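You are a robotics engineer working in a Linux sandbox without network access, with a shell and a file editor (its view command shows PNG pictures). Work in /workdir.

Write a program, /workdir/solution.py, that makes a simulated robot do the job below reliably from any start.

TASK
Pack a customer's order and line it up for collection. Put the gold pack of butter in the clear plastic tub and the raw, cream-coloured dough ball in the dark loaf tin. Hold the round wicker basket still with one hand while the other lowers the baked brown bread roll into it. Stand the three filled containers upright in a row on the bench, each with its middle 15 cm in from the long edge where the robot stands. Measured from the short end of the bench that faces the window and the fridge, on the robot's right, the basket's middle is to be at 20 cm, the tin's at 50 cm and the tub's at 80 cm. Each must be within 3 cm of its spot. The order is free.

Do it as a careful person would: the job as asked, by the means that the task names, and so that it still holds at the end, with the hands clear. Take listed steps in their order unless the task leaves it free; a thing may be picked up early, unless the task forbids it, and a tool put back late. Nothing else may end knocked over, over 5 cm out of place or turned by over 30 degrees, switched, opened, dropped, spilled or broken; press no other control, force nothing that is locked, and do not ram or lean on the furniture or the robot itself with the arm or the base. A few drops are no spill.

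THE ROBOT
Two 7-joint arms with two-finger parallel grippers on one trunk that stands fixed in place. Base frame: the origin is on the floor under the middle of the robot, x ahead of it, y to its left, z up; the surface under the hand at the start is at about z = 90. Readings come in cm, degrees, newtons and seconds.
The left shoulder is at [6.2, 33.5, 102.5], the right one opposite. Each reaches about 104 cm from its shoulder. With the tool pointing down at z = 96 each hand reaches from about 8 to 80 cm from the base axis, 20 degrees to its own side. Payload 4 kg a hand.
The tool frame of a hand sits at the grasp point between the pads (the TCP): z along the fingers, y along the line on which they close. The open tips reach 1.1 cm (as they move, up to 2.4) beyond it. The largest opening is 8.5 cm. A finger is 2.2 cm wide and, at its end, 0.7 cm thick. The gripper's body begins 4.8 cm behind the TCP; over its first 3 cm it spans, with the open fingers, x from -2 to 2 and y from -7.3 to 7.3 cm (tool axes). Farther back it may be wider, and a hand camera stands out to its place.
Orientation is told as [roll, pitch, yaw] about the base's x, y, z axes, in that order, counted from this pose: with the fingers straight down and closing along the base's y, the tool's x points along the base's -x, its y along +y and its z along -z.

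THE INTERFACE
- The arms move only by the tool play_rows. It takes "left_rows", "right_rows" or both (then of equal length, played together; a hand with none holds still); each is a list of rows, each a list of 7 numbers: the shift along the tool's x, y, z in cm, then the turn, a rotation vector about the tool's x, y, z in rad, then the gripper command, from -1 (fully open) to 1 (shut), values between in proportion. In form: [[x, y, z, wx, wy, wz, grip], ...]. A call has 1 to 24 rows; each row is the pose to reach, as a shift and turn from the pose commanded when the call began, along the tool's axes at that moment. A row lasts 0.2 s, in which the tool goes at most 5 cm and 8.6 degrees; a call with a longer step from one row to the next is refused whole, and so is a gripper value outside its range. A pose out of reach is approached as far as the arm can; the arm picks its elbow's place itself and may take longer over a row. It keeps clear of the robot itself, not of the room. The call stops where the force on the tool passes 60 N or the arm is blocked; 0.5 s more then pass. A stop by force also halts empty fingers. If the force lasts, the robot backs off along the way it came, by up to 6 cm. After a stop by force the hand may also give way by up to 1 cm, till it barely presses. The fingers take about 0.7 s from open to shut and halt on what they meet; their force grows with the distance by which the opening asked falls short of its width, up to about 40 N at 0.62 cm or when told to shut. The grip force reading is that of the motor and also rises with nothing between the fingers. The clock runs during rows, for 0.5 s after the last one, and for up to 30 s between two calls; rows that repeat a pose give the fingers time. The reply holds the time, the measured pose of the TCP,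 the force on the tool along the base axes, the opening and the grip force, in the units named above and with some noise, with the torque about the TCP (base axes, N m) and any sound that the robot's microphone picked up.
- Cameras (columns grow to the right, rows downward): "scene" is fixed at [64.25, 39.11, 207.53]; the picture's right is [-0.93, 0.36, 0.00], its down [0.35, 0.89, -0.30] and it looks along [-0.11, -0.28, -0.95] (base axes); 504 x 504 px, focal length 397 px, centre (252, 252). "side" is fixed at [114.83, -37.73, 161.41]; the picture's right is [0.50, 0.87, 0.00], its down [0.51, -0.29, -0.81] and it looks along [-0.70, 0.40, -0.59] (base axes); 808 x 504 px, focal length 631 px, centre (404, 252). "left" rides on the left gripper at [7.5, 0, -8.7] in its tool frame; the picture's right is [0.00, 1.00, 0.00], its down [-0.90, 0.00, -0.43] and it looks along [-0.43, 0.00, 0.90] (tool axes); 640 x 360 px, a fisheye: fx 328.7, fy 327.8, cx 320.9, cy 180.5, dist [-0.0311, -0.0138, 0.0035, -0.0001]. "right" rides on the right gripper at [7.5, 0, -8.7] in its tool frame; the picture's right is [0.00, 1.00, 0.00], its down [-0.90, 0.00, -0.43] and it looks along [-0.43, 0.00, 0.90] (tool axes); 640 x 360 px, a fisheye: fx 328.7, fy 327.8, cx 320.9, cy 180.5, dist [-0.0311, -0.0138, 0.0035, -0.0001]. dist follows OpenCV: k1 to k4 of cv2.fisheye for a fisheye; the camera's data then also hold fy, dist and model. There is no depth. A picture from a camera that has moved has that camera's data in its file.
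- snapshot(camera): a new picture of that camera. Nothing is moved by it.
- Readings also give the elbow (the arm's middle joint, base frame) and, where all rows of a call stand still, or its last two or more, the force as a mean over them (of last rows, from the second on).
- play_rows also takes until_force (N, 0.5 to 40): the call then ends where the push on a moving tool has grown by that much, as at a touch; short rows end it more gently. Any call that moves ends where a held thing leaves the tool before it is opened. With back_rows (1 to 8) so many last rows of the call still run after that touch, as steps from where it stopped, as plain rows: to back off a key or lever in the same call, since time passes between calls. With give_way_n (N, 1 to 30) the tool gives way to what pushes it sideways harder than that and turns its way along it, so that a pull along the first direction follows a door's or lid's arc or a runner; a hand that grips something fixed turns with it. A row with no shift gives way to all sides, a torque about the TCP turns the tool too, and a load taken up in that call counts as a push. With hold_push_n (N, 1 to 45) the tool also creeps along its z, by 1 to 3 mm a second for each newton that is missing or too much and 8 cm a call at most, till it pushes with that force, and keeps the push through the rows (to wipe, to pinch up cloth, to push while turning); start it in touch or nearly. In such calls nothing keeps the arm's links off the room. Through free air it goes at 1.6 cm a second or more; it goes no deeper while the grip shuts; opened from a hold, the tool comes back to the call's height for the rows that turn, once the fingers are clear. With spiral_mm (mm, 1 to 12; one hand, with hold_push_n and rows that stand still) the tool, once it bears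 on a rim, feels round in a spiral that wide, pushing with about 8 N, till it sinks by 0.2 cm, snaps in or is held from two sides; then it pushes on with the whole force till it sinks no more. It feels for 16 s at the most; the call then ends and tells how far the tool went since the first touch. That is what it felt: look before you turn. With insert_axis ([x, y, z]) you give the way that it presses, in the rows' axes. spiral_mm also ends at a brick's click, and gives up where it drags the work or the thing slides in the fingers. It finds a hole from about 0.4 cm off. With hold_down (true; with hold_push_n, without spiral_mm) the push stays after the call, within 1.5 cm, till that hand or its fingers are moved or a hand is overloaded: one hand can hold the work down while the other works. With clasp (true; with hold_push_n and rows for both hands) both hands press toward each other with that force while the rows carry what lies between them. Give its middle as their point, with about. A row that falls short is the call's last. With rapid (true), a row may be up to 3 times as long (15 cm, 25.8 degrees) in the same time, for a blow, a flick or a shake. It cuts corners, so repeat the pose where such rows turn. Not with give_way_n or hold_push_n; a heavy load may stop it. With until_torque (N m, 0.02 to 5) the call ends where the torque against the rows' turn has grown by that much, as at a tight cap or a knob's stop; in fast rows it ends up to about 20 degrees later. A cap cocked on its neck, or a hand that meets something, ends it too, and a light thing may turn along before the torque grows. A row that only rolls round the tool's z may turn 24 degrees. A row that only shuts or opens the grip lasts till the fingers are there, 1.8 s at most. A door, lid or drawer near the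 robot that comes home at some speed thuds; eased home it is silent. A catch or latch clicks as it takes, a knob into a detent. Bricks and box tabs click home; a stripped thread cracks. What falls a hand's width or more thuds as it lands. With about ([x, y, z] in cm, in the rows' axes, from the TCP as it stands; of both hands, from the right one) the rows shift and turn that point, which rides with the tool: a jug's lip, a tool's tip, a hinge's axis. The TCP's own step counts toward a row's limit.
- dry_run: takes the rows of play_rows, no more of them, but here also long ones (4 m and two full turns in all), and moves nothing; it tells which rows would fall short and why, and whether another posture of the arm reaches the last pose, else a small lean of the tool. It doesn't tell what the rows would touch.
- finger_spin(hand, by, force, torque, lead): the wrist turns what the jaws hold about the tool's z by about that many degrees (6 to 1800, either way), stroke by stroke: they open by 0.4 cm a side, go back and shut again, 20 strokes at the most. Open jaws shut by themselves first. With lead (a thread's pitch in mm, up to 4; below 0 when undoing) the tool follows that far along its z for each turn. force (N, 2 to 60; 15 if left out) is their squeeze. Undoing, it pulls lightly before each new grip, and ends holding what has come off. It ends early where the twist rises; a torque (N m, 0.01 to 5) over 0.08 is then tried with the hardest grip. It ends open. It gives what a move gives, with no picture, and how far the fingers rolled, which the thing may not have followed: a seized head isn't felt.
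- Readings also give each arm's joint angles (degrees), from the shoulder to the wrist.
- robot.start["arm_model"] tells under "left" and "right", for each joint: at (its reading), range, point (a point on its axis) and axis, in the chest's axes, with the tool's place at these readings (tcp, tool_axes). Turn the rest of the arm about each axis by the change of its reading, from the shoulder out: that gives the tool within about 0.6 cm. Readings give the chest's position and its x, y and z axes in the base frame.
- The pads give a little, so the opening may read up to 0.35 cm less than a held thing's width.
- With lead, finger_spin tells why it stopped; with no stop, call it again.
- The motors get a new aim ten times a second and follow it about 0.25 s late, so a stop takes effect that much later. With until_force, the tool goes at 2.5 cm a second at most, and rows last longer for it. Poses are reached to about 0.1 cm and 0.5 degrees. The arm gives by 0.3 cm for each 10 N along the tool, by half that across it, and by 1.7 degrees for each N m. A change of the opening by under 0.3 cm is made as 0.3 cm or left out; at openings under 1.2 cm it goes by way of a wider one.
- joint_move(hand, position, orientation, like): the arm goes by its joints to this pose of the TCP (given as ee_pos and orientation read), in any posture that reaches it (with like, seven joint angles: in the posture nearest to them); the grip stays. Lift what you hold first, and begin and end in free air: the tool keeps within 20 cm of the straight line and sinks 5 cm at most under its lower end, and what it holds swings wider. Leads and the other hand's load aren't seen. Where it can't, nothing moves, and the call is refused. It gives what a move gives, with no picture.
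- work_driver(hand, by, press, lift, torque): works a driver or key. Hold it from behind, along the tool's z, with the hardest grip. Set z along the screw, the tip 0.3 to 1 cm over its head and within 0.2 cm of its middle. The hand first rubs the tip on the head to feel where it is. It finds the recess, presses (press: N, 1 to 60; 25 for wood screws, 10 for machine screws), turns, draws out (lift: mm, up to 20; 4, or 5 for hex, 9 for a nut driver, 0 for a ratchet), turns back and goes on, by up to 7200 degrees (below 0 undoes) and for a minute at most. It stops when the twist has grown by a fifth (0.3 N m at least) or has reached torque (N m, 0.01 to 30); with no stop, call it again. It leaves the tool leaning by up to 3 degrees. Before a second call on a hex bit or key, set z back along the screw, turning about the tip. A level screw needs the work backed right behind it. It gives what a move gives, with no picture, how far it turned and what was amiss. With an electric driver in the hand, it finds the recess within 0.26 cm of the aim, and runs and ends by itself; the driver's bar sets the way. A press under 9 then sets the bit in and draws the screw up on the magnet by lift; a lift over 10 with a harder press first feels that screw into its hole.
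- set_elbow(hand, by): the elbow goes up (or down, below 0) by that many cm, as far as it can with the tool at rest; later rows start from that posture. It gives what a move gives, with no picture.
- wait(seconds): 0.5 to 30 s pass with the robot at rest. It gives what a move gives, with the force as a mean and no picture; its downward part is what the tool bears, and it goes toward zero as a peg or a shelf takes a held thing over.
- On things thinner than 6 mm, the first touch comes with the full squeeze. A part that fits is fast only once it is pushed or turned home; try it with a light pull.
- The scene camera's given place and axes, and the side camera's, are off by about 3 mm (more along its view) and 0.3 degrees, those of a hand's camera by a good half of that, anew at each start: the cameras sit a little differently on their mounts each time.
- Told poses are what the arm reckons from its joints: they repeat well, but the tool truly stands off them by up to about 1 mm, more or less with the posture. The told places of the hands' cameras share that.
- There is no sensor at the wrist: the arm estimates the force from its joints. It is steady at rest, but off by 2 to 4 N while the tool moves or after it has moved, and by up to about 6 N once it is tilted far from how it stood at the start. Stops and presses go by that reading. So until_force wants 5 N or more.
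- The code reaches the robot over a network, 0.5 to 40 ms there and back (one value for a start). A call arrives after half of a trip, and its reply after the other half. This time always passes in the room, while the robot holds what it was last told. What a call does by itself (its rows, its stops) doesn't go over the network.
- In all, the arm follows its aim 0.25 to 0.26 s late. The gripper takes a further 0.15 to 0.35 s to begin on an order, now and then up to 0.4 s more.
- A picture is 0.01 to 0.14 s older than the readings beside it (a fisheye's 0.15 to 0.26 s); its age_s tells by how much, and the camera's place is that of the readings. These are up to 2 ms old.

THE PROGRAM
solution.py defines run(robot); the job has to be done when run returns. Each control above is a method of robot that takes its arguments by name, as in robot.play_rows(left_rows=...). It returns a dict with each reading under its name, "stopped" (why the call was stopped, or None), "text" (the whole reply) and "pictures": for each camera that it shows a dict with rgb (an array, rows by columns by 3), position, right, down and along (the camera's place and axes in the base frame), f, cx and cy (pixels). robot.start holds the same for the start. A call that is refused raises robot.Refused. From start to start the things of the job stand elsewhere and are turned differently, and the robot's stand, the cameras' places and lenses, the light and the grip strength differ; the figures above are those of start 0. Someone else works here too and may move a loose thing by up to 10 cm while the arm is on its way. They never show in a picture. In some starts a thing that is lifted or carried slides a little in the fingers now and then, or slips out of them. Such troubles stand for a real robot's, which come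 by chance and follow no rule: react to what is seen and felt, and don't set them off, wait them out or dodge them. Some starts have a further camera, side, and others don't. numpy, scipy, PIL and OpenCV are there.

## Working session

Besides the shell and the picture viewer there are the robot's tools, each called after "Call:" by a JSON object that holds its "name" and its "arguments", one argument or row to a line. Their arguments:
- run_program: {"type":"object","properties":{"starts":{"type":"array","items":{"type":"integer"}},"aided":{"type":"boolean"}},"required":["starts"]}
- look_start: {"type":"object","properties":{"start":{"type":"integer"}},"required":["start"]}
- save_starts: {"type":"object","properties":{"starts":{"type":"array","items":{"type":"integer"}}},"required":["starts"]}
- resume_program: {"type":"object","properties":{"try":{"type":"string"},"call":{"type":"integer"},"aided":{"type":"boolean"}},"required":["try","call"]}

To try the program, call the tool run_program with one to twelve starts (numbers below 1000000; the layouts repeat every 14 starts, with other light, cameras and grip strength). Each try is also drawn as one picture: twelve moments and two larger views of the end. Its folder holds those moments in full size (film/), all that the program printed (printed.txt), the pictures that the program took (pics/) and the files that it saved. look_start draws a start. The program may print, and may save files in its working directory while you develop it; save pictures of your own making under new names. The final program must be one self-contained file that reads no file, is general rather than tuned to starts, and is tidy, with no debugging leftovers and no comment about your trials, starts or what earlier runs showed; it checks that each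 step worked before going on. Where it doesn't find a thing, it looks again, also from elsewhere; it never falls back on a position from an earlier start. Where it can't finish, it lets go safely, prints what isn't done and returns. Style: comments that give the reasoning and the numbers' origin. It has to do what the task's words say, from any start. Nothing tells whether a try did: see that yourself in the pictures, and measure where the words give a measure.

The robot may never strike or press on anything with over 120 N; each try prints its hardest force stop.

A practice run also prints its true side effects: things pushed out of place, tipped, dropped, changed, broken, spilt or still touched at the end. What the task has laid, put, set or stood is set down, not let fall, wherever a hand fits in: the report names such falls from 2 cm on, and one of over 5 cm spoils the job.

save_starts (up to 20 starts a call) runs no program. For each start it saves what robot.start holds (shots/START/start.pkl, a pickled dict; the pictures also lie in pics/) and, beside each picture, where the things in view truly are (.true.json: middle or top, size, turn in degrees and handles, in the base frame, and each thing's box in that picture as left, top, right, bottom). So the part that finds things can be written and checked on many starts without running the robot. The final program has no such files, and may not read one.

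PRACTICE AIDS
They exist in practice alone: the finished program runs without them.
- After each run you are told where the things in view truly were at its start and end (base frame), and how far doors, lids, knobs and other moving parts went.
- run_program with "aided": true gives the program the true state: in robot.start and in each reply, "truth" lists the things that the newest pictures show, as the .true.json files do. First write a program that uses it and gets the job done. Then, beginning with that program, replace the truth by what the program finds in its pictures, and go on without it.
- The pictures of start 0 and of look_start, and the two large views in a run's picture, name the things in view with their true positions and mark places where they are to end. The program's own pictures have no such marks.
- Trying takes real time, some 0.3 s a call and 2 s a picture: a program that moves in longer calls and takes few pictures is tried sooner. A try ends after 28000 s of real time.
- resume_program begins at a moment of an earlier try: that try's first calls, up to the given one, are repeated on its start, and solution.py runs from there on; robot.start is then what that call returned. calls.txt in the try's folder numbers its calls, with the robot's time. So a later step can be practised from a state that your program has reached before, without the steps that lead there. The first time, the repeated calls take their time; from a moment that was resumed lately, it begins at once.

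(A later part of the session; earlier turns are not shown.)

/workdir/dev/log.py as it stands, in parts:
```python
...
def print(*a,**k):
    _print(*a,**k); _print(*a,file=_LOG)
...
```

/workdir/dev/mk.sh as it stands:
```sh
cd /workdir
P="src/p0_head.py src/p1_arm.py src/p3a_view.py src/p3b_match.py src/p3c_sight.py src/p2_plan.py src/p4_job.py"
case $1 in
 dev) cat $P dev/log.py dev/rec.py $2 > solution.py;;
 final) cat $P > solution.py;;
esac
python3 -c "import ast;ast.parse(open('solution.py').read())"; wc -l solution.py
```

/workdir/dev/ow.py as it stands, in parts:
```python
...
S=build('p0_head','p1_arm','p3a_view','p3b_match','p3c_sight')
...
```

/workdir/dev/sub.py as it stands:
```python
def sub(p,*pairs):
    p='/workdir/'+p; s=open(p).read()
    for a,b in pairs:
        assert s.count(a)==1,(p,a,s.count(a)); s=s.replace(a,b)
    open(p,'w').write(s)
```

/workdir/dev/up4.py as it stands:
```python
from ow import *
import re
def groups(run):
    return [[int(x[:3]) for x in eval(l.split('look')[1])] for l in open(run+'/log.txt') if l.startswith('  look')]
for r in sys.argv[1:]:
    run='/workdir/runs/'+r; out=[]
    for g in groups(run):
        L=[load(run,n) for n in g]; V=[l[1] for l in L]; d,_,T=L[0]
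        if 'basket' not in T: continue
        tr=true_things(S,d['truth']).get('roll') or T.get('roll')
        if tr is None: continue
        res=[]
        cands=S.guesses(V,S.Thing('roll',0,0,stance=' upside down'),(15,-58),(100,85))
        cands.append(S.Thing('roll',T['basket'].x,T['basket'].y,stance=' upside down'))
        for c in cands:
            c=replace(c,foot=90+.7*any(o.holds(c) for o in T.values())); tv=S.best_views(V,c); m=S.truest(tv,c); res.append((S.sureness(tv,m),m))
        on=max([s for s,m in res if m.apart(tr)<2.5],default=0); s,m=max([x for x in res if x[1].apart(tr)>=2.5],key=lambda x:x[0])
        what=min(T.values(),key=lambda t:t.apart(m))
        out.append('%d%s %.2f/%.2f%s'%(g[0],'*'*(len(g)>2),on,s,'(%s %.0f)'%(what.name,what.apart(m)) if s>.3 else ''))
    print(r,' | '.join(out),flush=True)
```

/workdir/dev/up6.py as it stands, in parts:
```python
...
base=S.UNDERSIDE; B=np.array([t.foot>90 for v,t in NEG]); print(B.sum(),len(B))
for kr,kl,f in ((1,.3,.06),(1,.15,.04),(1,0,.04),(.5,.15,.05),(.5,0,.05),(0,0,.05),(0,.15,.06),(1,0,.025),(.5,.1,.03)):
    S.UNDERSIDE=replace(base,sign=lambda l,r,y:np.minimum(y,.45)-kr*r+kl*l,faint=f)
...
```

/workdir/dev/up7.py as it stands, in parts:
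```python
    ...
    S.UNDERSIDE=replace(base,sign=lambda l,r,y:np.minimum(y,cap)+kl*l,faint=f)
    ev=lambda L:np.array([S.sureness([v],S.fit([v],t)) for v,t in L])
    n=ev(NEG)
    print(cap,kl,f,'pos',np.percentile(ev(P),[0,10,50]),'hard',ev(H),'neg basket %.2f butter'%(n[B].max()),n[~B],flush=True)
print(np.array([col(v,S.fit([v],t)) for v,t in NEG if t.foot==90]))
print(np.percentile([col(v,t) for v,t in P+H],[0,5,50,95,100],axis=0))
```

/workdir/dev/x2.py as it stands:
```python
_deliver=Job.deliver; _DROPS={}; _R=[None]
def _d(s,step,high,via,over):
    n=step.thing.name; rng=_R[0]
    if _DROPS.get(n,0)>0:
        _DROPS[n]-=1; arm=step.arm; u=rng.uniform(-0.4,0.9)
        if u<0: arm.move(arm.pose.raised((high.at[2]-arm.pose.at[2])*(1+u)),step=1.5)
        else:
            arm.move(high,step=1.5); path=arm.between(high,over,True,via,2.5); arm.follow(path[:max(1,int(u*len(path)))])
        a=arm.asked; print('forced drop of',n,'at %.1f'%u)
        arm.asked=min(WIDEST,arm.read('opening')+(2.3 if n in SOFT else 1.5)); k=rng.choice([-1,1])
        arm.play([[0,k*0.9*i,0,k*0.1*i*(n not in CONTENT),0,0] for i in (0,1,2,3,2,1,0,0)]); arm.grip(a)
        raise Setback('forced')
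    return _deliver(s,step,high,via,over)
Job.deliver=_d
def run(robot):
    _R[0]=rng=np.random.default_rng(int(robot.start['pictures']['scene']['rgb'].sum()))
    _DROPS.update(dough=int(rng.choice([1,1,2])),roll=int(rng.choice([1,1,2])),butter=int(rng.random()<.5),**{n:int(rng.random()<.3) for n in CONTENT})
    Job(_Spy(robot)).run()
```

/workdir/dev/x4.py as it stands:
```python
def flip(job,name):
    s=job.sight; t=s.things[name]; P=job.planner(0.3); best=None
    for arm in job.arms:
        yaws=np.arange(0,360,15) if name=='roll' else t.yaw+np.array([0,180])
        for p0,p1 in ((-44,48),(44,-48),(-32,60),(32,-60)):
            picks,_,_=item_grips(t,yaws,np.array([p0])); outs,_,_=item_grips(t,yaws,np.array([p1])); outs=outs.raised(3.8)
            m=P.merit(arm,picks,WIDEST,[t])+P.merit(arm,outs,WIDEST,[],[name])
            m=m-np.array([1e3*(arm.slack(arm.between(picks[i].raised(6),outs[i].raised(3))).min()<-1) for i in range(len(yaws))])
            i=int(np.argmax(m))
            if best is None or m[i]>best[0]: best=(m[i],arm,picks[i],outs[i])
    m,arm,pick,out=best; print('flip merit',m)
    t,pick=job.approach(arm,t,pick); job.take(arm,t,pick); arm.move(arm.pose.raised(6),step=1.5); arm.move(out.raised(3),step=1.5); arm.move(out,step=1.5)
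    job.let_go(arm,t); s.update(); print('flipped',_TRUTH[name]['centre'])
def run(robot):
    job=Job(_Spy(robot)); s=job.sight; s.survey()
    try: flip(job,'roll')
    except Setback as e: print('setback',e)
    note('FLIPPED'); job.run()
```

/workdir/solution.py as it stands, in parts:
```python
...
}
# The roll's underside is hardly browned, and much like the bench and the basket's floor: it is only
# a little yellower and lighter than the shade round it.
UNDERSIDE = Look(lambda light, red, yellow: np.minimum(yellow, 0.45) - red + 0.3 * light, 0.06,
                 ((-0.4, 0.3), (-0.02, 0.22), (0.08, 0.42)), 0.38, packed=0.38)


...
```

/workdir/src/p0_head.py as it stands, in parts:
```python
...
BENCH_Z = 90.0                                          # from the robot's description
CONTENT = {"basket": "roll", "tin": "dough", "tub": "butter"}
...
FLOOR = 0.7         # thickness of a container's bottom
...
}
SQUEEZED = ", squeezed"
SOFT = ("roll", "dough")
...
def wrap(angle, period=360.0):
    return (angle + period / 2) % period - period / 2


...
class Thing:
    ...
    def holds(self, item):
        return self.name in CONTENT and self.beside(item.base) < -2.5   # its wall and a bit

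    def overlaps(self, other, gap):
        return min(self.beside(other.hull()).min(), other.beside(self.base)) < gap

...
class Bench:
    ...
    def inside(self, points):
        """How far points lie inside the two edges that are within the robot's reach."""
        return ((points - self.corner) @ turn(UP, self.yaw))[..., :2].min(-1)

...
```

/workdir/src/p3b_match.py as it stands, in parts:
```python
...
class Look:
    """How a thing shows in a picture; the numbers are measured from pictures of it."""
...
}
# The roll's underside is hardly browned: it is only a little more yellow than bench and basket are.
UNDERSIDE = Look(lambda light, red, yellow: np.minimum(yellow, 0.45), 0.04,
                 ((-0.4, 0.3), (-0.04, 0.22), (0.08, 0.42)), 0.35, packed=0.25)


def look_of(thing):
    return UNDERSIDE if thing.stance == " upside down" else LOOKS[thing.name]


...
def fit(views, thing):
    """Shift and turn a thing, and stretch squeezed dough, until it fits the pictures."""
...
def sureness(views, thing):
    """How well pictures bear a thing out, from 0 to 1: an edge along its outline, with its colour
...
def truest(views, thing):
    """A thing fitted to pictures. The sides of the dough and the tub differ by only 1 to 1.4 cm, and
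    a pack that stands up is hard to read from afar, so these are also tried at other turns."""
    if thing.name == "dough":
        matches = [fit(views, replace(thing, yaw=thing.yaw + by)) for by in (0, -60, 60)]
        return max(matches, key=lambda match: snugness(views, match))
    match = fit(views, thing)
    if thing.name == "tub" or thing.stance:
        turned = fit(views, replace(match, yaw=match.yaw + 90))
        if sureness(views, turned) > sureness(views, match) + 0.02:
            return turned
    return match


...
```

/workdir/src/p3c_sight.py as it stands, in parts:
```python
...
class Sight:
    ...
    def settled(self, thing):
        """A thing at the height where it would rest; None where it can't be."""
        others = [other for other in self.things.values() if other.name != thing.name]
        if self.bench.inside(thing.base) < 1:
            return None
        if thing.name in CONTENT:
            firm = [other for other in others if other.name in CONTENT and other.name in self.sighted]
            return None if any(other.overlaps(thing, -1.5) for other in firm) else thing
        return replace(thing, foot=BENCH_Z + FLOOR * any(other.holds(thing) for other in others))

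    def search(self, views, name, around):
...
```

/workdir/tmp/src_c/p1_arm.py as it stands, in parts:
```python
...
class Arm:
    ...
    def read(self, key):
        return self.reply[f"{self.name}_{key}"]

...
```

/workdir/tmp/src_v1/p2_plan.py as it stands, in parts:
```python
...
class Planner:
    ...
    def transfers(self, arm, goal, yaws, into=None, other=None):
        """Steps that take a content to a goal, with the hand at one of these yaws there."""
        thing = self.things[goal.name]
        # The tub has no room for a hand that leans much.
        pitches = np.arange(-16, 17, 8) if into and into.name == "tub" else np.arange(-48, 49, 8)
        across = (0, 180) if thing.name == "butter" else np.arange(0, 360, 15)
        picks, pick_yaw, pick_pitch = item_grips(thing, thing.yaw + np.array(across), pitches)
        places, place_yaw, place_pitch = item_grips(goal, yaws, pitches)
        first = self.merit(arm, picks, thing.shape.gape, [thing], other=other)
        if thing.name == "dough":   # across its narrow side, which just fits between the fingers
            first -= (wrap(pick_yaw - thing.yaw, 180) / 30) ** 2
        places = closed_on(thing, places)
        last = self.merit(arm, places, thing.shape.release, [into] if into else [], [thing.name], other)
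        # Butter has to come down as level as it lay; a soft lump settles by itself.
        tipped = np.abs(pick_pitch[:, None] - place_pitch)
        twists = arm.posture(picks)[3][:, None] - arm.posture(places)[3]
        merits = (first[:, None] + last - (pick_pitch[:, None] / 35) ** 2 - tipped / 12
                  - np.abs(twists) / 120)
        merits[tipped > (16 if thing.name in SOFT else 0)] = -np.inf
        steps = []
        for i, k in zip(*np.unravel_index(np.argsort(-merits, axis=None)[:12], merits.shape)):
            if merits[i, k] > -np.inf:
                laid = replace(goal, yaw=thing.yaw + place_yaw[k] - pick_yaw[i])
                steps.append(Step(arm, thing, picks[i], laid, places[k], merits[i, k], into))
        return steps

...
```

```bash
cd /workdir; python3 - <<'E'
exec(open('dev/sub.py').read())
sub('src/p3b_match.py',
('''# The roll's underside is hardly browned: it is only a little more yellow than bench and basket are.
UNDERSIDE = Look(lambda light, red, yellow: np.minimum(yellow, 0.45), 0.04,
                 ((-0.4, 0.3), (-0.04, 0.22), (0.08, 0.42)), 0.35, packed=0.25)
''','''# The roll's underside is hardly browned, and much like the bench and the basket's floor: it is only
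# a little more yellow and lighter than the shade round it.
UNDERSIDE = Look(lambda light, red, yellow: np.minimum(yellow, 0.45) - 0.8 * red + 0.18 * light, 0.05,
                 ((-0.4, 0.3), (-0.04, 0.22), (0.08, 0.42)), 0.33, packed=0.38)
'''))
E
cd dev; export OMP_NUM_THREADS=1 OPENBLAS_NUM_THREADS=1
python3 - <<'E'
s=open('up6.py').read()
s=s[:s.index('for kr,kl,f in')]+'''
ev=lambda L:np.array([S.sureness([v],S.fit([v],t)) for v,t in L])
n=ev(NEG)
print('pos',np.percentile(ev(P),[0,10,50]),'hard',ev(H),'neg basket %.2f butter'%(n[B].max()),n[~B],flush=True)
'''
open('up7.py','w').write(s)
E
python3 up7.py
(python3 up4.py 028_start16 028_start14 017_start77 019_start63 030_start20 > ../tmp/u1.txt 2>&1 &) ; python3 up4.py 028_start19 028_start15 017_start76 017_start78 030_start23 > ../tmp/u2.txt 2>&1; sleep 25; cat ../tmp/u1.txt ../tmp/u2.txt | python3 -c "
import sys,re
for l in sys.stdin:
    r,rest=l.split(' ',1); it=[re.match(r'(\d+)(\*?) ([\d.]+)/([\d.]+)(.*)',x.strip()).groups() for x in rest.split('|')]
    print(r,'on*',' '.join(x[2] for x in it if x[1]),'false',[(x[0],x[3],x[4]) for x in it if float(x[3])>.35])
"
```

```text
12 23
pos [0.29 0.45 0.57] hard [0.41 0.32 0.44 0.35 0.47 0.44 0.52 0.49 0.41 0.48] neg basket 0.31 butter [0.42 0.44 0.45 0.45 0.45 0.32 0.17 0.39 0.41 0.38 0.16]
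028_start16 on* 0.00 0.00 0.63 0.64 0.64 0.63 0.64 0.63 0.65 0.64 0.63 0.62 0.65 0.64 0.64 0.65 0.64 0.64 0.64 0.64 0.64 0.64 0.64 0.63 0.64 0.64 0.65 false [('40', '0.39', '(butter 2)'), ('102', '0.40', '(butter 2)'), ('134', '0.38', '(butter 1)'), ('136', '0.40', '(butter 2)')]
028_start14 on* 0.00 0.00 0.31 0.25 0.35 0.36 0.36 0.34 0.33 0.34 0.36 0.36 false []
017_start77 on* 0.00 0.00 0.23 0.27 0.23 0.25 0.26 0.23 0.23 0.20 false []
019_start63 on* 0.00 0.00 0.20 0.15 0.18 0.18 0.23 0.20 0.22 0.15 false []
030_start20 on* 0.00 0.58 0.58 0.57 0.57 0.58 0.59 0.57 0.69 0.69 0.68 0.68 0.68 0.69 0.68 0.69 false []
028_start19 on* 0.00 0.57 0.56 0.56 0.57 0.57 0.56 0.58 0.57 0.57 0.57 0.59 0.56 0.48 0.47 0.48 0.47 0.47 false [('138', '0.42', '(butter 1)')]
028_start15 on* 0.00 0.00 0.00 0.00 0.00 0.35 0.31 0.33 0.37 0.34 0.33 0.34 0.34 0.33 0.34 false []
017_start76 on* 0.00 0.00 0.31 0.18 0.18 0.22 0.20 0.20 0.21 0.00 0.18 false []
017_start78 on* 0.00 0.13 0.35 0.34 0.35 0.35 0.37 0.37 0.35 false [('10', '0.38', '(butter 1)'), ('14', '0.42', '(butter 1)'), ('16', '0.44', '(butter 1)'), ('18', '0.44', '(butter 1)'), ('20', '0.45', '(butter 1)'), ('22', '0.43', '(butter 1)'), ('24', '0.37', '(butter 1)'), ('28', '0.45', '(butter 1)'), ('30', '0.40', '(butter 1)'), ('32', '0.41', '(butter 1)'), ('38', '0.45', '(butter 1)'), ('40', '0.44', '(butter 1)'), ('42', '0.44', '(butter 1)'), ('44', '0.39', '(butter 1)'), ('50', '0.37', '(butter 1)'), ('68', '0.41', '(butter 1)')]
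030_start23 on* 0.00 0.55 0.54 0.54 0.53 0.54 0.54 0.54 0.61 0.64 0.64 0.64 0.64 0.64 0.64 0.64 false []
```

```bash
cd /workdir; python3 - <<'E'
exec(open('dev/sub.py').read())
sub('src/p3c_sight.py',
('''        if self.bench.inside(thing.base) < 1:
            return None
        if thing.name in CONTENT:
            firm = [other for other in others if other.name in CONTENT and other.name in self.sighted]
            return None if any(other.overlaps(thing, -1.5) for other in firm) else thing
        return replace(thing, foot=BENCH_Z + FLOOR * any(other.holds(thing) for other in others))
''','''        # Two containers can't share a place, nor can two contents.
        rivals = [other for other in others
                  if other.name in self.sighted and (other.name in CONTENT) == (thing.name in CONTENT)]
        if self.bench.inside(thing.base) < 1 or any(other.overlaps(thing, -1.5) for other in rivals):
            return None
        packed = thing.name not in CONTENT and any(other.holds(thing) for other in others)
        return replace(thing, foot=BENCH_Z + FLOOR * packed)
'''))
sub('src/p2_plan.py',
('''        if thing.name == "dough":
            # Across its narrow side, which just fits between the fingers. That side is best told
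            # from straight above, as the camera looks at a pitch of -25 degrees.
            first -= (wrap(pick_yaw - thing.yaw, 180) / 20) ** 2 + np.abs(pick_pitch + 25) / 30
''','''        if thing.name == "dough":       # across its narrow side, which just fits between the fingers
            first -= (wrap(pick_yaw - thing.yaw, 180) / 20) ** 2
        if thing.name == "dough" or thing.stance == UPSIDE_DOWN:
            # These pale outlines show best from straight above: at a pitch of -25 degrees.
            first -= np.abs(pick_pitch + 25) / 30
'''))
sub('src/p3b_match.py',('thing.stance == " upside down"','thing.stance == UPSIDE_DOWN'))
sub('src/p0_head.py',('SQUEEZED = ", squeezed"','SQUEEZED, UPSIDE_DOWN = ", squeezed", " upside down"'))
E
awk 'length>105' src/*.py; sh dev/mk.sh dev dev/x4.py
```

```text
1647 solution.py
```

Call:
{"name": "run_program", "arguments": {
  "starts": [20,23,24,25],
  "aided": true
}}

```text
start 20: the program ran to its end; ended at 456 s after 306 calls; force stops 0; side effects: none; picture: runs/031_start20/film.png
truly, at the start (base frame, cm): butter pack middle [43.1, 29.0, 92.0], turned 138.0 degrees; dough tub middle [67.0, 22.0, 95.0], turned 180.0 degrees; bench top top [96.0, 48.0, 90.0], turned 180.0 degrees; dough ball middle [78.2, -12.9, 92.1]; loaf tin middle [56.0, -7.5, 93.5], turned 180.0 degrees; proving basket middle [64.6, -39.0, 93.2], turned 74.0 degrees; bread roll middle [37.1, -41.1, 92.3]
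truly, at the end (base frame, cm): butter pack middle [44.8, 23.2, 92.4], turned 89.0 degrees; dough tub middle [45.0, 23.3, 95.0], turned 180.0 degrees; bench top top [96.0, 48.0, 90.0], turned 180.0 degrees; dough ball middle [44.9, -6.7, 92.7]; loaf tin middle [45.0, -6.7, 93.5], turned -180.0 degrees; proving basket middle [45.2, -36.5, 93.2], turned 79.0 degrees; bread roll middle [44.5, -36.9, 93.5]; bowl scraper middle [50.0, 44.7, 90.2], turned 180.0 degrees
flip merit 7.446310166027682
flipped [38.1, -36.2, 92.9]

start 23: the program ran to its end; ended at 404 s after 290 calls; force stops 0; side effects: none; picture: runs/031_start23/film.png
truly, at the start (base frame, cm): butter pack middle [63.5, 41.4, 92.0], turned 144.0 degrees; dough tub middle [67.2, 23.1, 95.0], turned -99.0 degrees; bench top top [96.0, 43.0, 90.0], turned 180.0 degrees; dough ball middle [78.2, -17.9, 92.1]; loaf tin middle [56.8, -7.2, 93.5], turned 180.0 degrees; proving basket middle [61.1, -28.1, 93.2], turned 90.0 degrees; bread roll middle [40.3, -32.3, 92.3]; bowl scraper middle [50.0, 39.7, 90.2], turned 180.0 degrees; ramekin middle [63.0, 64.0, 92.3], turned 180.0 degrees; kitchen scale tare button middle [58.9, 79.5, 91.9], slid to -0.0 (shut 0.0, open 0.2)
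truly, at the end (base frame, cm): butter pack middle [44.9, 18.3, 92.4], turned 178.0 degrees; dough tub middle [45.0, 18.3, 95.0], turned -90.0 degrees; bench top top [96.0, 43.0, 90.0], turned 180.0 degrees; dough ball middle [45.2, -11.9, 92.7]; loaf tin middle [45.0, -12.0, 93.5], turned -180.0 degrees; proving basket middle [45.1, -41.9, 93.2], turned 83.0 degrees; bread roll middle [44.5, -41.3, 93.5]; bowl scraper middle [50.0, 39.7, 90.2], turned 180.0 degrees
truly, parts that move: kitchen scale tare button slides from 0 (shut) to 2 (open) mm: -0 at the start, -0 to -0 on the way, -0 at the end
flip merit 7.5693282211154465
flipped [37.8, -28.2, 92.9]

start 24: the program ran to its end; ended at 404 s after 291 calls; force stops 0; side effects: none; picture: runs/031_start24/film.png
truly, at the start (base frame, cm): butter pack middle [30.6, 15.9, 92.0], turned -123.0 degrees; dough tub middle [63.8, 30.4, 95.0], turned -44.0 degrees; bench top top [91.0, 48.0, 90.0], turned 180.0 degrees; dough ball middle [73.2, -12.9, 92.1]; loaf tin middle [48.0, -7.2, 93.5], turned 180.0 degrees; proving basket middle [57.0, -28.0, 93.2], turned 180.0 degrees; bread roll middle [36.1, -32.4, 92.3]
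truly, at the end (base frame, cm): butter pack middle [40.4, 24.1, 92.4], turned -93.0 degrees; dough tub middle [40.3, 24.1, 95.0], turned 0.0 degrees; bench top top [91.0, 48.0, 90.0], turned 180.0 degrees; dough ball middle [40.4, -5.8, 92.7]; loaf tin middle [40.2, -5.8, 93.5], turned 180.0 degrees; proving basket middle [40.1, -35.5, 93.2], turned -180.0 degrees; bread roll middle [39.7, -36.7, 93.5]; bowl scraper middle [45.0, 44.7, 90.2], turned 180.0 degrees
flip merit 7.377676158884258
flipped [35.6, -27.6, 92.9]

start 25: the program ran to its end; ended at 415 s after 295 calls; force stops 0; side effects: none; picture: runs/031_start25/film.png
truly, at the start (base frame, cm): butter pack middle [30.8, 17.4, 92.0], turned 68.0 degrees; dough tub middle [66.3, 30.5, 95.0], turned 130.0 degrees; bench top top [91.0, 48.0, 90.0], turned -180.0 degrees; dough ball middle [73.2, -12.9, 92.1]; loaf tin middle [51.0, -6.4, 93.5], turned -180.0 degrees; proving basket middle [54.9, -27.9, 93.2], turned 107.0 degrees; bread roll middle [32.2, -26.2, 92.3]
truly, at the end (base frame, cm): butter pack middle [40.4, 24.6, 92.4], turned 0.0 degrees; dough tub middle [40.3, 24.5, 95.0], turned 90.0 degrees; bench top top [91.0, 48.0, 90.0], turned -180.0 degrees; dough ball middle [40.3, -5.7, 92.7]; loaf tin middle [40.2, -5.7, 93.5], turned 180.0 degrees; proving basket middle [40.0, -35.7, 93.2], turned 101.0 degrees; bread roll middle [41.2, -37.7, 93.5]; bowl scraper middle [45.0, 44.7, 90.2], turned -180.0 degrees
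flip merit 7.14315341585485
flipped [31.0, -21.5, 92.9]
```

```bash
cd /workdir; sh dev/mk.sh dev dev/x2.py
```

```text
1647 solution.py
```

Call:
{"name": "run_program", "arguments": {
  "starts": [16,19,21,26,30,35,40,41],
  "aided": true
}}

```text
start 16: the program ran to its end; ended at 667 s after 454 calls; force stops 0; side effects: baked roll was dropped, not set down; bread roll was let fall 7 cm into its place; picture: runs/032_start16/film.png
truly, at the start (base frame, cm): butter pack middle [53.2, 34.6, 92.0], turned -170.0 degrees; dough tub middle [65.3, 16.6, 95.0], turned 78.0 degrees; dough ball middle [83.2, -12.9, 92.1]; loaf tin middle [57.0, -2.0, 93.5], turned 180.0 degrees; proving basket middle [60.9, -30.7, 93.2], turned -166.0 degrees; bread roll middle [42.1, -31.1, 92.3]
truly, at the end (base frame, cm): butter pack middle [50.0, 24.2, 92.4], turned -179.0 degrees; dough tub middle [50.0, 24.3, 95.0], turned 90.0 degrees; dough ball middle [50.2, -5.9, 92.8]; loaf tin middle [50.1, -5.9, 93.5], turned 180.0 degrees; proving basket middle [49.8, -35.5, 93.2], turned -166.0 degrees; bread roll middle [47.9, -37.2, 93.5]; bowl scraper middle [55.0, 44.7, 90.2], turned 180.0 degrees
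forced drop of roll at 0.2
Trying anew: forced.
forced drop of roll at 0.8
Trying anew: forced.
Trying anew: there is no room to take the dough as planned.
forced drop of dough at -0.3
Trying anew: forced.
forced drop of dough at -0.1
Trying anew: forced.

start 19: the program ran to its end; ended at 744 s after 502 calls; force stops 0; side effects: none; picture: runs/032_start19/film.png
truly, at the start (base frame, cm): butter pack middle [46.0, 49.4, 92.0], turned -6.0 degrees; dough tub middle [70.4, 24.5, 95.0], turned 67.0 degrees; bench top top [101.0, 43.0, 90.0], turned 180.0 degrees; dough ball middle [83.2, -17.9, 92.1]; loaf tin middle [53.7, -0.3, 93.5], turned 180.0 degrees; proving basket middle [62.3, -31.4, 93.2], turned -164.0 degrees; bread roll middle [40.0, -46.6, 92.3]
truly, at the end (base frame, cm): butter pack middle [50.2, 19.5, 92.4], turned 0.0 degrees; dough tub middle [50.1, 19.6, 95.0], turned 90.0 degrees; bench top top [101.0, 43.0, 90.0], turned 180.0 degrees; dough ball middle [49.9, -10.6, 92.8]; loaf tin middle [50.0, -10.6, 93.5], turned 180.0 degrees; proving basket middle [49.5, -40.4, 93.2], turned -164.0 degrees; bread roll middle [49.2, -41.2, 93.5]; bowl scraper middle [55.0, 39.7, 90.2], turned 180.0 degrees
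truly, parts that move: kitchen scale tare button slides from 0 (shut) to 2 (open) mm: -0 at the start, -0 to -0 on the way, -0 at the end
forced drop of roll at 0.2
Trying anew: forced.
forced drop of roll at 0.7
Trying anew: forced.
forced drop of tin at 0.7
Trying anew: forced.
forced drop of dough at -0.3
Trying anew: forced.
Trying anew: the right hand doesn't get to its pose.
forced drop of butter at -0.4
Trying anew: forced.

start 21: the program ran to its end; ended at 560 s after 399 calls; force stops 0; side effects: none; picture: runs/032_start21/film.png
truly, at the start (base frame, cm): butter pack middle [55.4, 11.1, 92.0], turned 161.0 degrees; dough tub middle [72.0, 17.0, 95.0], turned 180.0 degrees; dough ball middle [83.2, -17.9, 92.1]; loaf tin middle [57.9, -13.4, 93.5], turned 180.0 degrees; proving basket middle [67.4, -44.3, 93.2], turned 22.0 degrees; bread roll middle [41.3, -28.2, 92.3]
truly, at the end (base frame, cm): butter pack middle [50.0, 19.7, 92.4], turned -89.0 degrees; dough tub middle [50.1, 19.5, 95.0], turned -180.0 degrees; dough ball middle [49.7, -11.5, 92.8]; loaf tin middle [49.9, -11.5, 93.5], turned 177.0 degrees; proving basket middle [50.0, -40.8, 93.2], turned 17.0 degrees; bread roll middle [51.4, -43.0, 93.5]; bowl scraper middle [55.0, 39.7, 90.2], turned 180.0 degrees
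forced drop of roll at 0.8
Trying anew: forced.
forced drop of tin at -0.3
Trying anew: forced.
forced drop of dough at 0.2
Trying anew: forced.
forced drop of butter at 0.8
Trying anew: forced.
Trying anew: stopped in row 8 (right hand): the held thing left the tool; the commanded pose is now the measured one.

start 26: the program ran to its end; ended at 568 s after 378 calls; force stops 0; side effects: none; picture: runs/032_start26/film.png
truly, at the start (base frame, cm): butter pack middle [33.4, 25.2, 92.0], turned -99.0 degrees; dough tub middle [62.0, 27.0, 95.0], turned 180.0 degrees; dough ball middle [73.2, -7.9, 92.1]; loaf tin middle [46.2, 4.3, 93.5], turned 180.0 degrees; proving basket middle [55.2, -28.8, 93.2], turned 86.0 degrees; bread roll middle [49.5, -8.8, 92.3]
truly, at the end (base frame, cm): butter pack middle [39.8, 29.6, 92.4], turned -89.0 degrees; dough tub middle [39.9, 29.4, 95.0], turned 180.0 degrees; bench top top [91.0, 53.0, 90.0], turned 180.0 degrees; dough ball middle [40.0, -0.3, 92.7]; loaf tin middle [40.1, -0.4, 93.5], turned 180.0 degrees; proving basket middle [39.9, -30.6, 93.2], turned 96.0 degrees; bread roll middle [40.3, -30.9, 92.9]; bowl scraper middle [45.0, 49.7, 90.2], turned 180.0 degrees
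forced drop of roll at 0.5
Trying anew: forced.
forced drop of basket at -0.3
Trying anew: forced.
forced drop of dough at -0.0
Trying anew: forced.
forced drop of butter at -0.4
Trying anew: forced.

start 30: the program ran to its end; ended at 547 s after 376 calls; force stops 0; side effects: none; picture: runs/032_start30/film.png
truly, at the start (base frame, cm): butter pack middle [53.2, 34.6, 92.0], turned -170.0 degrees; dough tub middle [65.3, 16.6, 95.0], turned 78.0 degrees; bench top top [101.0, 48.0, 90.0], turned -180.0 degrees; dough ball middle [83.2, -12.9, 92.1]; loaf tin middle [57.0, -2.0, 93.5], turned -180.0 degrees; proving basket middle [60.9, -30.7, 93.2], turned -166.0 degrees; bread roll middle [42.1, -31.1, 92.3]
truly, at the end (base frame, cm): butter pack middle [50.0, 25.0, 92.4], turned -178.0 degrees; dough tub middle [50.0, 25.0, 95.0], turned 90.0 degrees; bench top top [101.0, 48.0, 90.0], turned -180.0 degrees; dough ball middle [50.1, -5.4, 92.8]; loaf tin middle [50.1, -5.4, 93.5], turned 180.0 degrees; proving basket middle [49.5, -35.2, 93.2], turned -168.0 degrees; bread roll middle [49.5, -35.7, 92.9]; bowl scraper middle [55.0, 44.7, 90.2], turned -180.0 degrees
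forced drop of roll at 0.4
Trying anew: forced.
forced drop of tin at 0.3
Trying anew: forced.
forced drop of dough at -0.2
Trying anew: forced.
Trying anew: stopped in row 5 (left hand): the held thing left the tool; the commanded pose is now the measured one.

start 35: the program ran to its end; ended at 761 s after 520 calls; force stops 0; side effects: none; picture: runs/032_start35/film.png
truly, at the start (base frame, cm): butter pack middle [55.4, 11.1, 92.0], turned 161.0 degrees; dough tub middle [72.0, 17.0, 95.0], turned 180.0 degrees; bench top top [101.0, 43.0, 90.0], turned 180.0 degrees; dough ball middle [83.2, -17.9, 92.1]; loaf tin middle [57.9, -13.4, 93.5], turned 180.0 degrees; proving basket middle [67.4, -44.3, 93.2], turned 22.0 degrees; bread roll middle [41.3, -28.2, 92.3]
truly, at the end (base frame, cm): butter pack middle [50.3, 19.5, 92.4], turned 91.0 degrees; dough tub middle [50.2, 19.4, 95.0], turned 179.0 degrees; bench top top [101.0, 43.0, 90.0], turned 180.0 degrees; dough ball middle [50.2, -10.6, 92.9]; loaf tin middle [50.4, -10.5, 93.5], turned 180.0 degrees; proving basket middle [50.5, -40.7, 93.2], turned 6.0 degrees; bread roll middle [49.3, -39.9, 93.0]; bowl scraper middle [55.0, 39.7, 90.2], turned 180.0 degrees
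forced drop of roll at -0.3
Trying anew: forced.
forced drop of tin at 0.8
Trying anew: forced.
Trying anew: the tin stands otherwise than was planned for.
forced drop of dough at 0.4
Trying anew: forced.
forced drop of dough at -0.2
Trying anew: forced.
forced drop of tub at 0.7
Trying anew: forced.

start 40: the program ran to its end; ended at 618 s after 402 calls; force stops 0; side effects: none; picture: runs/032_start40/film.png
truly, at the start (base frame, cm): butter pack middle [33.4, 25.2, 92.0], turned -99.0 degrees; dough tub middle [62.0, 27.0, 95.0], turned 180.0 degrees; bench top top [91.0, 53.0, 90.0], turned 180.0 degrees; dough ball middle [73.2, -7.9, 92.1]; loaf tin middle [46.2, 4.3, 93.5], turned 180.0 degrees; proving basket middle [55.2, -28.8, 93.2], turned 86.0 degrees; bread roll middle [49.5, -8.8, 92.3]
truly, at the end (base frame, cm): butter pack middle [39.7, 29.0, 92.4], turned -90.0 degrees; dough tub middle [39.6, 28.9, 95.0], turned 180.0 degrees; bench top top [91.0, 53.0, 90.0], turned 180.0 degrees; dough ball middle [40.1, -1.0, 93.0]; loaf tin middle [40.1, -1.0, 93.5], turned 180.0 degrees; proving basket middle [39.9, -31.1, 93.2], turned 85.0 degrees; bread roll middle [40.4, -30.9, 92.9]; bowl scraper middle [45.0, 49.7, 90.2], turned 180.0 degrees
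forced drop of roll at 0.3
Trying anew: forced.
forced drop of dough at -0.2
Trying anew: forced.
Trying anew: stopped in row 9 (left hand): the held thing left the tool; the commanded pose is now the measured one.
Trying anew: stopped in row 9 (left hand): the held thing left the tool; the commanded pose is now the measured one.

start 41: the program ran to its end; ended at 909 s after 618 calls; force stops 0; side effects: none; picture: runs/032_start41/film.png
truly, at the start (base frame, cm): butter pack middle [51.9, 28.0, 92.0], turned 113.0 degrees; dough tub middle [67.0, 22.0, 95.0], turned 180.0 degrees; dough ball middle [78.2, -12.9, 92.1]; loaf tin middle [57.1, -17.8, 93.5], turned 180.0 degrees; proving basket middle [60.0, -37.7, 93.2], turned 88.0 degrees; bread roll middle [38.4, -37.3, 92.3]
truly, at the end (base frame, cm): butter pack middle [45.1, 24.4, 93.5], turned 90.0 degrees; dough tub middle [45.0, 24.3, 95.0], turned 180.0 degrees; bench top top [96.0, 48.0, 90.0], turned 180.0 degrees; dough ball middle [44.8, -5.5, 93.0]; loaf tin middle [44.8, -5.5, 93.5], turned 180.0 degrees; proving basket middle [44.6, -35.6, 93.2], turned 95.0 degrees; bread roll middle [44.5, -35.6, 92.9]; bowl scraper middle [50.0, 44.7, 90.2], turned 180.0 degrees
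truly, parts that move: kitchen scale tare button slides from 0 (shut) to 2 (open) mm: -0 at the start, -0 to -0 on the way, -0 at the end
Trying anew: the basket stands otherwise than was planned for.
forced drop of roll at -0.0
Trying anew: forced.
forced drop of roll at 0.4
Trying anew: forced.
forced drop of tin at 0.2
Trying anew: forced.
forced drop of dough at -0.3
Trying anew: forced.
forced drop of dough at 0.6
Trying anew: forced.
forced drop of butter at 0.6
Trying anew: forced.
```

```bash
cd /workdir; for r in 21 30 40; do echo == $r; grep -n -B6 -A3 "Trying anew: stopped" runs/032_start$r/log.txt | grep -v "^.*ok " | cut -c1-210; grep -E "STEP|Trying" runs/032_start$r/log.txt | cut -c1-90; done; grep -h "left the tool" runs/0{2[0-9],1[0-9]}_*/printed.txt | sort | uniq -c | cut -c1-90
```

```text
== 21
386-  . 468.1 r 1 [61.99, 1.77, 99.74] F [0.3, -1.7, 0.4] o 8.04 0.0 J [13, 45, -34, 56, 17, 70, 25]   
387-  . 471.0 r 7 [62.7, 3.33, 93.79] F [0.1, -2.2, 3.1] o 8.04 0.0 J [14, 49, -32, 59, 18, 62, 24] {'until_force': 8.0}  
388-  . 473.3 r 6 [62.7, 3.3, 93.88] F [0.4, -2.5, 1.7] o 6.24 22.4 J [15, 50, -32, 59, 18, 64, 24]   
389-  . 475.3 r 9 [62.62, 3.29, 103.83] F [1.2, -0.6, -0.2] o 5.61 0.0 J [16, 47, -35, 46, 18, 78, 25]  stopped in row 8 (right hand): the held thing left the tool; the commanded pose is now the measured one 
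390-  . 478.4 r 6 [62.63, 3.29, 103.83] F [1.4, -1.0, 0.0] o 5.13 0.2 J [16, 47, -35, 46, 18, 78, 25]   
391:Trying anew: stopped in row 8 (right hand): the held thing left the tool; the commanded pose is now the measured one.
392-  . 480.5 r 6 [62.63, 3.29, 103.83] F [1.2, -0.9, 0.1] o 6.81 0.1 J [16, 47, -35, 46, 18, 78, 25]   
393-  . 481.4 r 2 [62.32, 2.71, 106.06] F [0.5, -1.9, -1.2] o 6.81 0.0 J [16, 46, -35, 43, 18, 82, 26]   
394-  . 485.3 r 16 [29.98, -36.97, 121.48] F [2.1, -2.2, 1.2] o 8.52 0.1 J [-46, -9, -27, 82, -4, 106, 162]   
STEP r basket (59 -44 y-90 l15)>(41 -40 y-90 l15) m8.4
STEP l roll>basket (41 -28 y-45 l32)>(49 -41 y-40 l40) m6.5 hold(51 -49 y-170 l15)
Trying anew: forced.
STEP r tin (58 -20 y-180 l22)>(50 -16 y-180 l22) m8.4
Trying anew: forced.
STEP r tin (58 -7 y3 l26)>(50 -4 y3 l26) m8.2
STEP r dough>tin (83 -18 y-201 l24)>(50 -11 y-90 l24) m3.9
Trying anew: forced.
STEP r dough>tin (78 -17 y-180 l24)>(50 -11 y-90 l24) m6.4
STEP l butter (55 11 y161 l16)>(63 3 y191 l16) m6.2
Trying anew: forced.
STEP r butter (55 11 y-202 l16)>(63 3 y-112 l16) m6.4
STEP l tub (64 17 y89 l8)>(42 20 y90 l8) m8.4
STEP r butter>tub (63 3 y-115 l16)>(50 19 y-90 l16) m6.2
Trying anew: stopped in row 8 (right hand): the held thing left the tool; the commanded po
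STEP r butter>tub (63 3 y-117 l16)>(50 19 y-90 l16) m6.2
== 30
329-  . 423.9 l 1 [52.43, 34.52, 99.84] F [-1.6, 1.4, -0.7] o 8.03 0.1 J [12, 18, 17, 95, -5, 60, -2]   
330-  . 426.8 l 7 [53.18, 34.63, 93.92] F [-0.3, 0.5, 1.0] o 8.03 0.0 J [12, 23, 18, 100, -8, 50, 0] {'until_force': 8.0}  
331-  . 429.1 l 6 [53.24, 34.65, 93.91] F [0.4, 0.4, 0.3] o 6.23 31.8 J [12, 23, 18, 100, -8, 50, 0]   
332-  . 430.3 l 9 [53.2, 34.64, 99.57] F [0.4, 1.6, -1.2] o 5.54 0.0 J [12, 19, 18, 94, -6, 60, -1]  stopped in row 5 (left hand): the held thing left the tool; the commanded pose is now the measured one 
333-  . 433.4 l 6 [53.21, 34.63, 99.55] F [0.8, 1.5, -0.8] o 5.08 0.0 J [12, 19, 18, 94, -6, 60, -1]   
334:Trying anew: stopped in row 5 (left hand): the held thing left the tool; the commanded pose is now the measured one.
335-  . 435.6 l 6 [53.21, 34.63, 99.55] F [0.8, 1.6, -0.8] o 6.88 0.0 J [12, 19, 18, 94, -6, 60, -1]   
336-  . 436.9 l 4 [52.18, 34.54, 106.06] F [0.0, 0.2, -1.1] o 6.88 0.0 J [13, 15, 19, 87, -5, 70, -3]   
337-  . 442.3 l 24 [30.0, 36.94, 121.47] F [1.2, 1.0, 0.2] o 8.53 0.1 J [8, -9, 14, 83, 2, 105, 151]   
STEP r roll>basket (42 -31 y-300 l24)>(61 -31 y-280 l24) m9.1 hold(62 -22 y174 l33)
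Trying anew: forced.
STEP r roll>basket (47 -35 y-300 l24)>(61 -30 y-280 l24) m9.1 hold(63 -22 y174 l33)
STEP r basket (60 -22 y-170 l15)>(49 -27 y-170 l15) m6.5
STEP r tin (57 -8 y-180 l22)>(50 -11 y-180 l22) m8.4
Trying anew: forced.
STEP r tin (57 -7 y-179 l22)>(50 -11 y-180 l22) m8.4
STEP r dough>tin (83 -13 y-202 l40)>(50 -6 y-89 l40) m1.3
Trying anew: forced.
STEP r dough>tin (83 -13 y-205 l32)>(50 -6 y-90 l32) m3.1
STEP l butter>tub (53 35 y191 l8)>(65 17 y168 l8) m6.3
Trying anew: stopped in row 5 (left hand): the held thing left the tool; the commanded pos
STEP l butter>tub (53 34 y184 l8)>(65 17 y168 l8) m6.4
STEP l tub (58 18 y79 l8)>(43 25 y90 l8) m8.3
== 40
246-  . 323.2 l 1 [72.06, -6.28, 97.45] F [0.9, -1.2, 1.6] o 8.53 0.0 J [31, 54, 17, 39, -27, 68, 36]   
247-  . 326.1 l 7 [73.57, -8.22, 91.98] F [-0.3, 1.8, 2.6] o 8.53 0.1 J [31, 60, 16, 36, -28, 65, 36] {'until_force': 6.0}  
248-  . 327.9 l 6 [73.42, -7.95, 92.82] F [1.8, 0.4, 0.3] o 5.64 4.9 J [31, 60, 16, 36, -27, 66, 36]   
249-  . 329.8 l 7 [73.28, -7.79, 101.94] F [-0.1, -0.1, -1.2] o 5.61 1.9 J [29, 60, 16, 18, -26, 81, 30]   
250-  . 332.0 l 14 [53.42, -3.6, 102.01] F [0.8, -0.9, 1.0] o 5.52 0.0 J [36, 29, 11, 78, -28, 60, 61]  stopped in row 9 (left hand): the held thing left the tool; the commanded pose is now the measured one 
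251-  . 335.0 l 6 [53.41, -3.62, 102.03] F [0.6, -1.0, 1.1] o 4.99 0.0 J [36, 29, 11, 78, -28, 60, 61]   
252:Trying anew: stopped in row 9 (left hand): the held thing left the tool; the commanded pose is now the measured one.
253-  . 337.3 l 6 [53.41, -3.62, 102.03] F [0.5, -1.2, 1.5] o 8.49 0.1 J [36, 29, 11, 78, -28, 60, 61]   
254-  . 339.2 l 3 [53.01, -1.95, 105.89] F [-0.6, 1.2, 1.3] o 8.49 0.0 J [34, 26, 12, 75, -26, 65, 60]   
255-  . 342.7 l 14 [29.87, 37.06, 121.48] F [-1.1, -1.5, -0.8] o 8.49 0.0 J [20, -10, 23, 84, 4, 106, 148]   
--
345-  . 462.0 l 1 [33.63, 25.29, 99.98] F [0.3, -1.0, 1.3] o 8.0 0.0 J [49, 0, 34, 116, 0, 64, -95]   
346-  . 465.0 l 7 [33.53, 25.28, 93.83] F [-0.6, -0.3, 0.2] o 8.0 0.0 J [47, 5, 34, 124, -4, 52, -90] {'until_force': 8.0}  
347-  . 467.1 l 6 [33.53, 25.27, 93.86] F [-0.8, -0.1, 0.1] o 6.23 32.1 J [47, 5, 34, 124, -4, 52, -90]   
348-  . 469.3 l 9 [33.61, 25.24, 104.9] F [-0.6, -0.2, -0.6] o 5.64 0.0 J [48, -4, 31, 109, 2, 74, -98]  stopped in row 9 (left hand): the held thing left the tool; the commanded pose is now the measured one 
349-  . 472.4 l 6 [33.61, 25.24, 104.89] F [-0.3, -0.4, -0.9] o 5.15 0.0 J [48, -3, 31, 109, 2, 74, -98]   
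350:Trying anew: stopped in row 9 (left hand): the held thing left the tool; the commanded pose is now the measured one.
351-  . 474.6 l 6 [33.61, 25.24, 104.89] F [-0.5, 0.0, -0.8] o 6.85 0.1 J [48, -3, 31, 109, 2, 74, -98]   
352-  . 475.3 l 1 [33.58, 25.27, 106.02] F [0.0, -0.6, -1.9] o 6.85 0.2 J [48, -4, 31, 107, 2, 76, -98]   
353-  . 480.6 l 24 [31.01, 33.79, 117.29] F [0.8, -3.1, -0.6] o 8.53 0.1 J [76, -21, 50, 92, 16, 101, 59]   
STEP l roll>basket (49 -9 y270 l24)>(55 -29 y280 l32) m7.3 hold(51 -36 y-210 l15)
Trying anew: forced.
STEP l roll>basket (51 -14 y-15 l32)>(55 -29 y-20 l32) m7.8 hold(56 -37 y-170 l15)
STEP r basket (48 -34 y-230 l15)>(33 -36 y-230 l15) m7.1
STEP l tin (46 10 y180 l22)>(40 5 y180 l22) m8.4
STEP l dough>tin (73 -8 y127 l24)>(40 -1 y90 l24) m6.1
Trying anew: forced.
STEP l dough>tin (73 -8 y127 l24)>(40 -1 y90 l24) m5.8
Trying anew: stopped in row 9 (left hand): the held thing left the tool; the commanded pos
STEP r dough>tin (59 -11 y-99 l24)>(40 -2 y-90 l24) m6.5
STEP l butter>tub (33 25 y261 l0)>(62 27 y270 l0) m7.1
Trying anew: stopped in row 9 (left hand): the held thing left the tool; the commanded pos
STEP l butter>tub (33 25 y258 l0)>(62 27 y270 l0) m7.1
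STEP l tub (54 27 y270 l8)>(32 29 y270 l8) m8.4
      2 Trying anew: stopped in row 3 (left hand): the held thing left the tool; the comma
      1 Trying anew: stopped in row 3 (right hand): the held thing left the tool; the comm
      1 Trying anew: stopped in row 4 (left hand): the held thing left the tool; the comma
      1 Trying anew: stopped in row 4 (right hand): the held thing left the tool; the comm
      3 Trying anew: stopped in row 5 (left hand): the held thing left the tool; the comma
      1 Trying anew: stopped in row 6 (left hand): the held thing left the tool; the comma
      1 Trying anew: stopped in row 6 (right hand): the held thing left the tool; the comm
      1 Trying anew: stopped in row 7 (left hand): the held thing left the tool; the comma
      2 Trying anew: stopped in row 7 (right hand): the held thing left the tool; the comm
      2 Trying anew: stopped in row 8 (left hand): the held thing left the tool; the comma
```

```bash
cd /workdir; sh dev/mk.sh final; cp solution.py tmp/final_d.py; rm -rf tmp/src_d; cp -r src tmp/src_d; python3 -m pyflakes solution.py 2>&1 | head; awk 'length>105' solution.py; grep -n -i -E "open\(|pickle|truth|debug|trial|start [0-9]|earlier run|TODO" solution.py; sed -n 30,80p solution.py; grep -n "print(" solution.py
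```

```text
1575 solution.py
python3.13: No module named pyflakes
TALL_CLUTTER = 4.7  # other things on the bench are taken to be as tall as a rolling pin
WIDEST = 8.5        # the gripper's largest opening
UP = np.array([0.0, 0.0, 1.0])


@dataclass(frozen=True)
class Shape:
    """A thing's measured body: a rectangle with rounded corners, drawn up to its height."""
    half: tuple         # half length and half width
    corner: float       # radius of the corners
    height: float
    gape: float         # the opening of the fingers to come down on it,
    squeeze: float      # the one that is asked for to hold it,
    release: float      # and the one to let it go
    wall: float = 0.0   # containers: thickness at the rim
    flare: float = 0.0  # containers: slope of the wall
    pinch: float = 0.0  # containers: lean of the fingers at which it hangs level from its rim
    dome: float = 0.0   # soft things: radius by which the upper edge is rounded
    belly: float = 1.3  # soft things: the height at which they are widest

    @property
    def held(self):
        """The opening while it is held."""
        return self.wall or self.squeeze


SHAPES = {
    # A container is pinched by its rim, with 1.15 cm between the rim and each open pad.
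    "basket": Shape((8.8, 8.8), 8.8, 6.3, 3.1, 0.0, 3.1, wall=0.8, flare=15, pinch=15),
    "tub": Shape((8.8, 8.1), 3.0, 10.0, 4.0, 0.0, 4.0, wall=1.7, flare=8, pinch=8),
    # The tin's rolled rim is a hinge between the pads; it stops sagging where the outer
    # fingertip meets the wall, some 10 degrees beyond the wall's own slope.
    "tin": Shape((12.5, 6.5), 1.5, 7.0, 3.3, 0.0, 3.3, wall=1.0, flare=13, pinch=22),
    # 0.6 cm less than its width gives 20 N or more, eight times its weight. Opened any wider than
    # this to let it go, the finger links would jam in the tub.
    "butter": Shape((5.0, 3.1), 0.2, 4.0, 8.0, 5.6, 6.8),
    "butter on its side": Shape((5.0, 2.0), 0.2, 6.2, 6.5, 3.4, 4.8),   # as it may land if it slips
    "butter on its end": Shape((3.1, 2.0), 0.2, 10.0, 6.5, 3.4, 4.8),
    # These squeezes stay under the 7 N that dent soft food. Dough yields, so it needs more.
    "roll": Shape((4.45, 4.45), 4.45, 5.4, WIDEST, 6.6, WIDEST, dome=3.0),
    "roll upside down": Shape((4.45, 4.45), 4.45, 5.2, WIDEST, 6.6, WIDEST, dome=1.3, belly=3.8),
    "dough": Shape((4.7, 4.2), 4.2, 4.8, WIDEST, 6.0, WIDEST, dome=2.5),
    # Dough stays much as the fingers have pressed it, so from then on its size is measured.
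    "dough, squeezed": Shape((5.1, 3.5), 3.5, 5.0, WIDEST, 5.5, WIDEST, dome=2.5),
}
SQUEEZED, UPSIDE_DOWN = ", squeezed", " upside down"
SOFT = ("roll", "dough")
OPAQUE = ("tin", "basket")


def heading(angle):
1543:            print(f"Trying anew: {reason}.")
1555:            print("Nothing is done: the bench's edges are not to be seen.")
1571:            print(f"Not done: {what}.")
```

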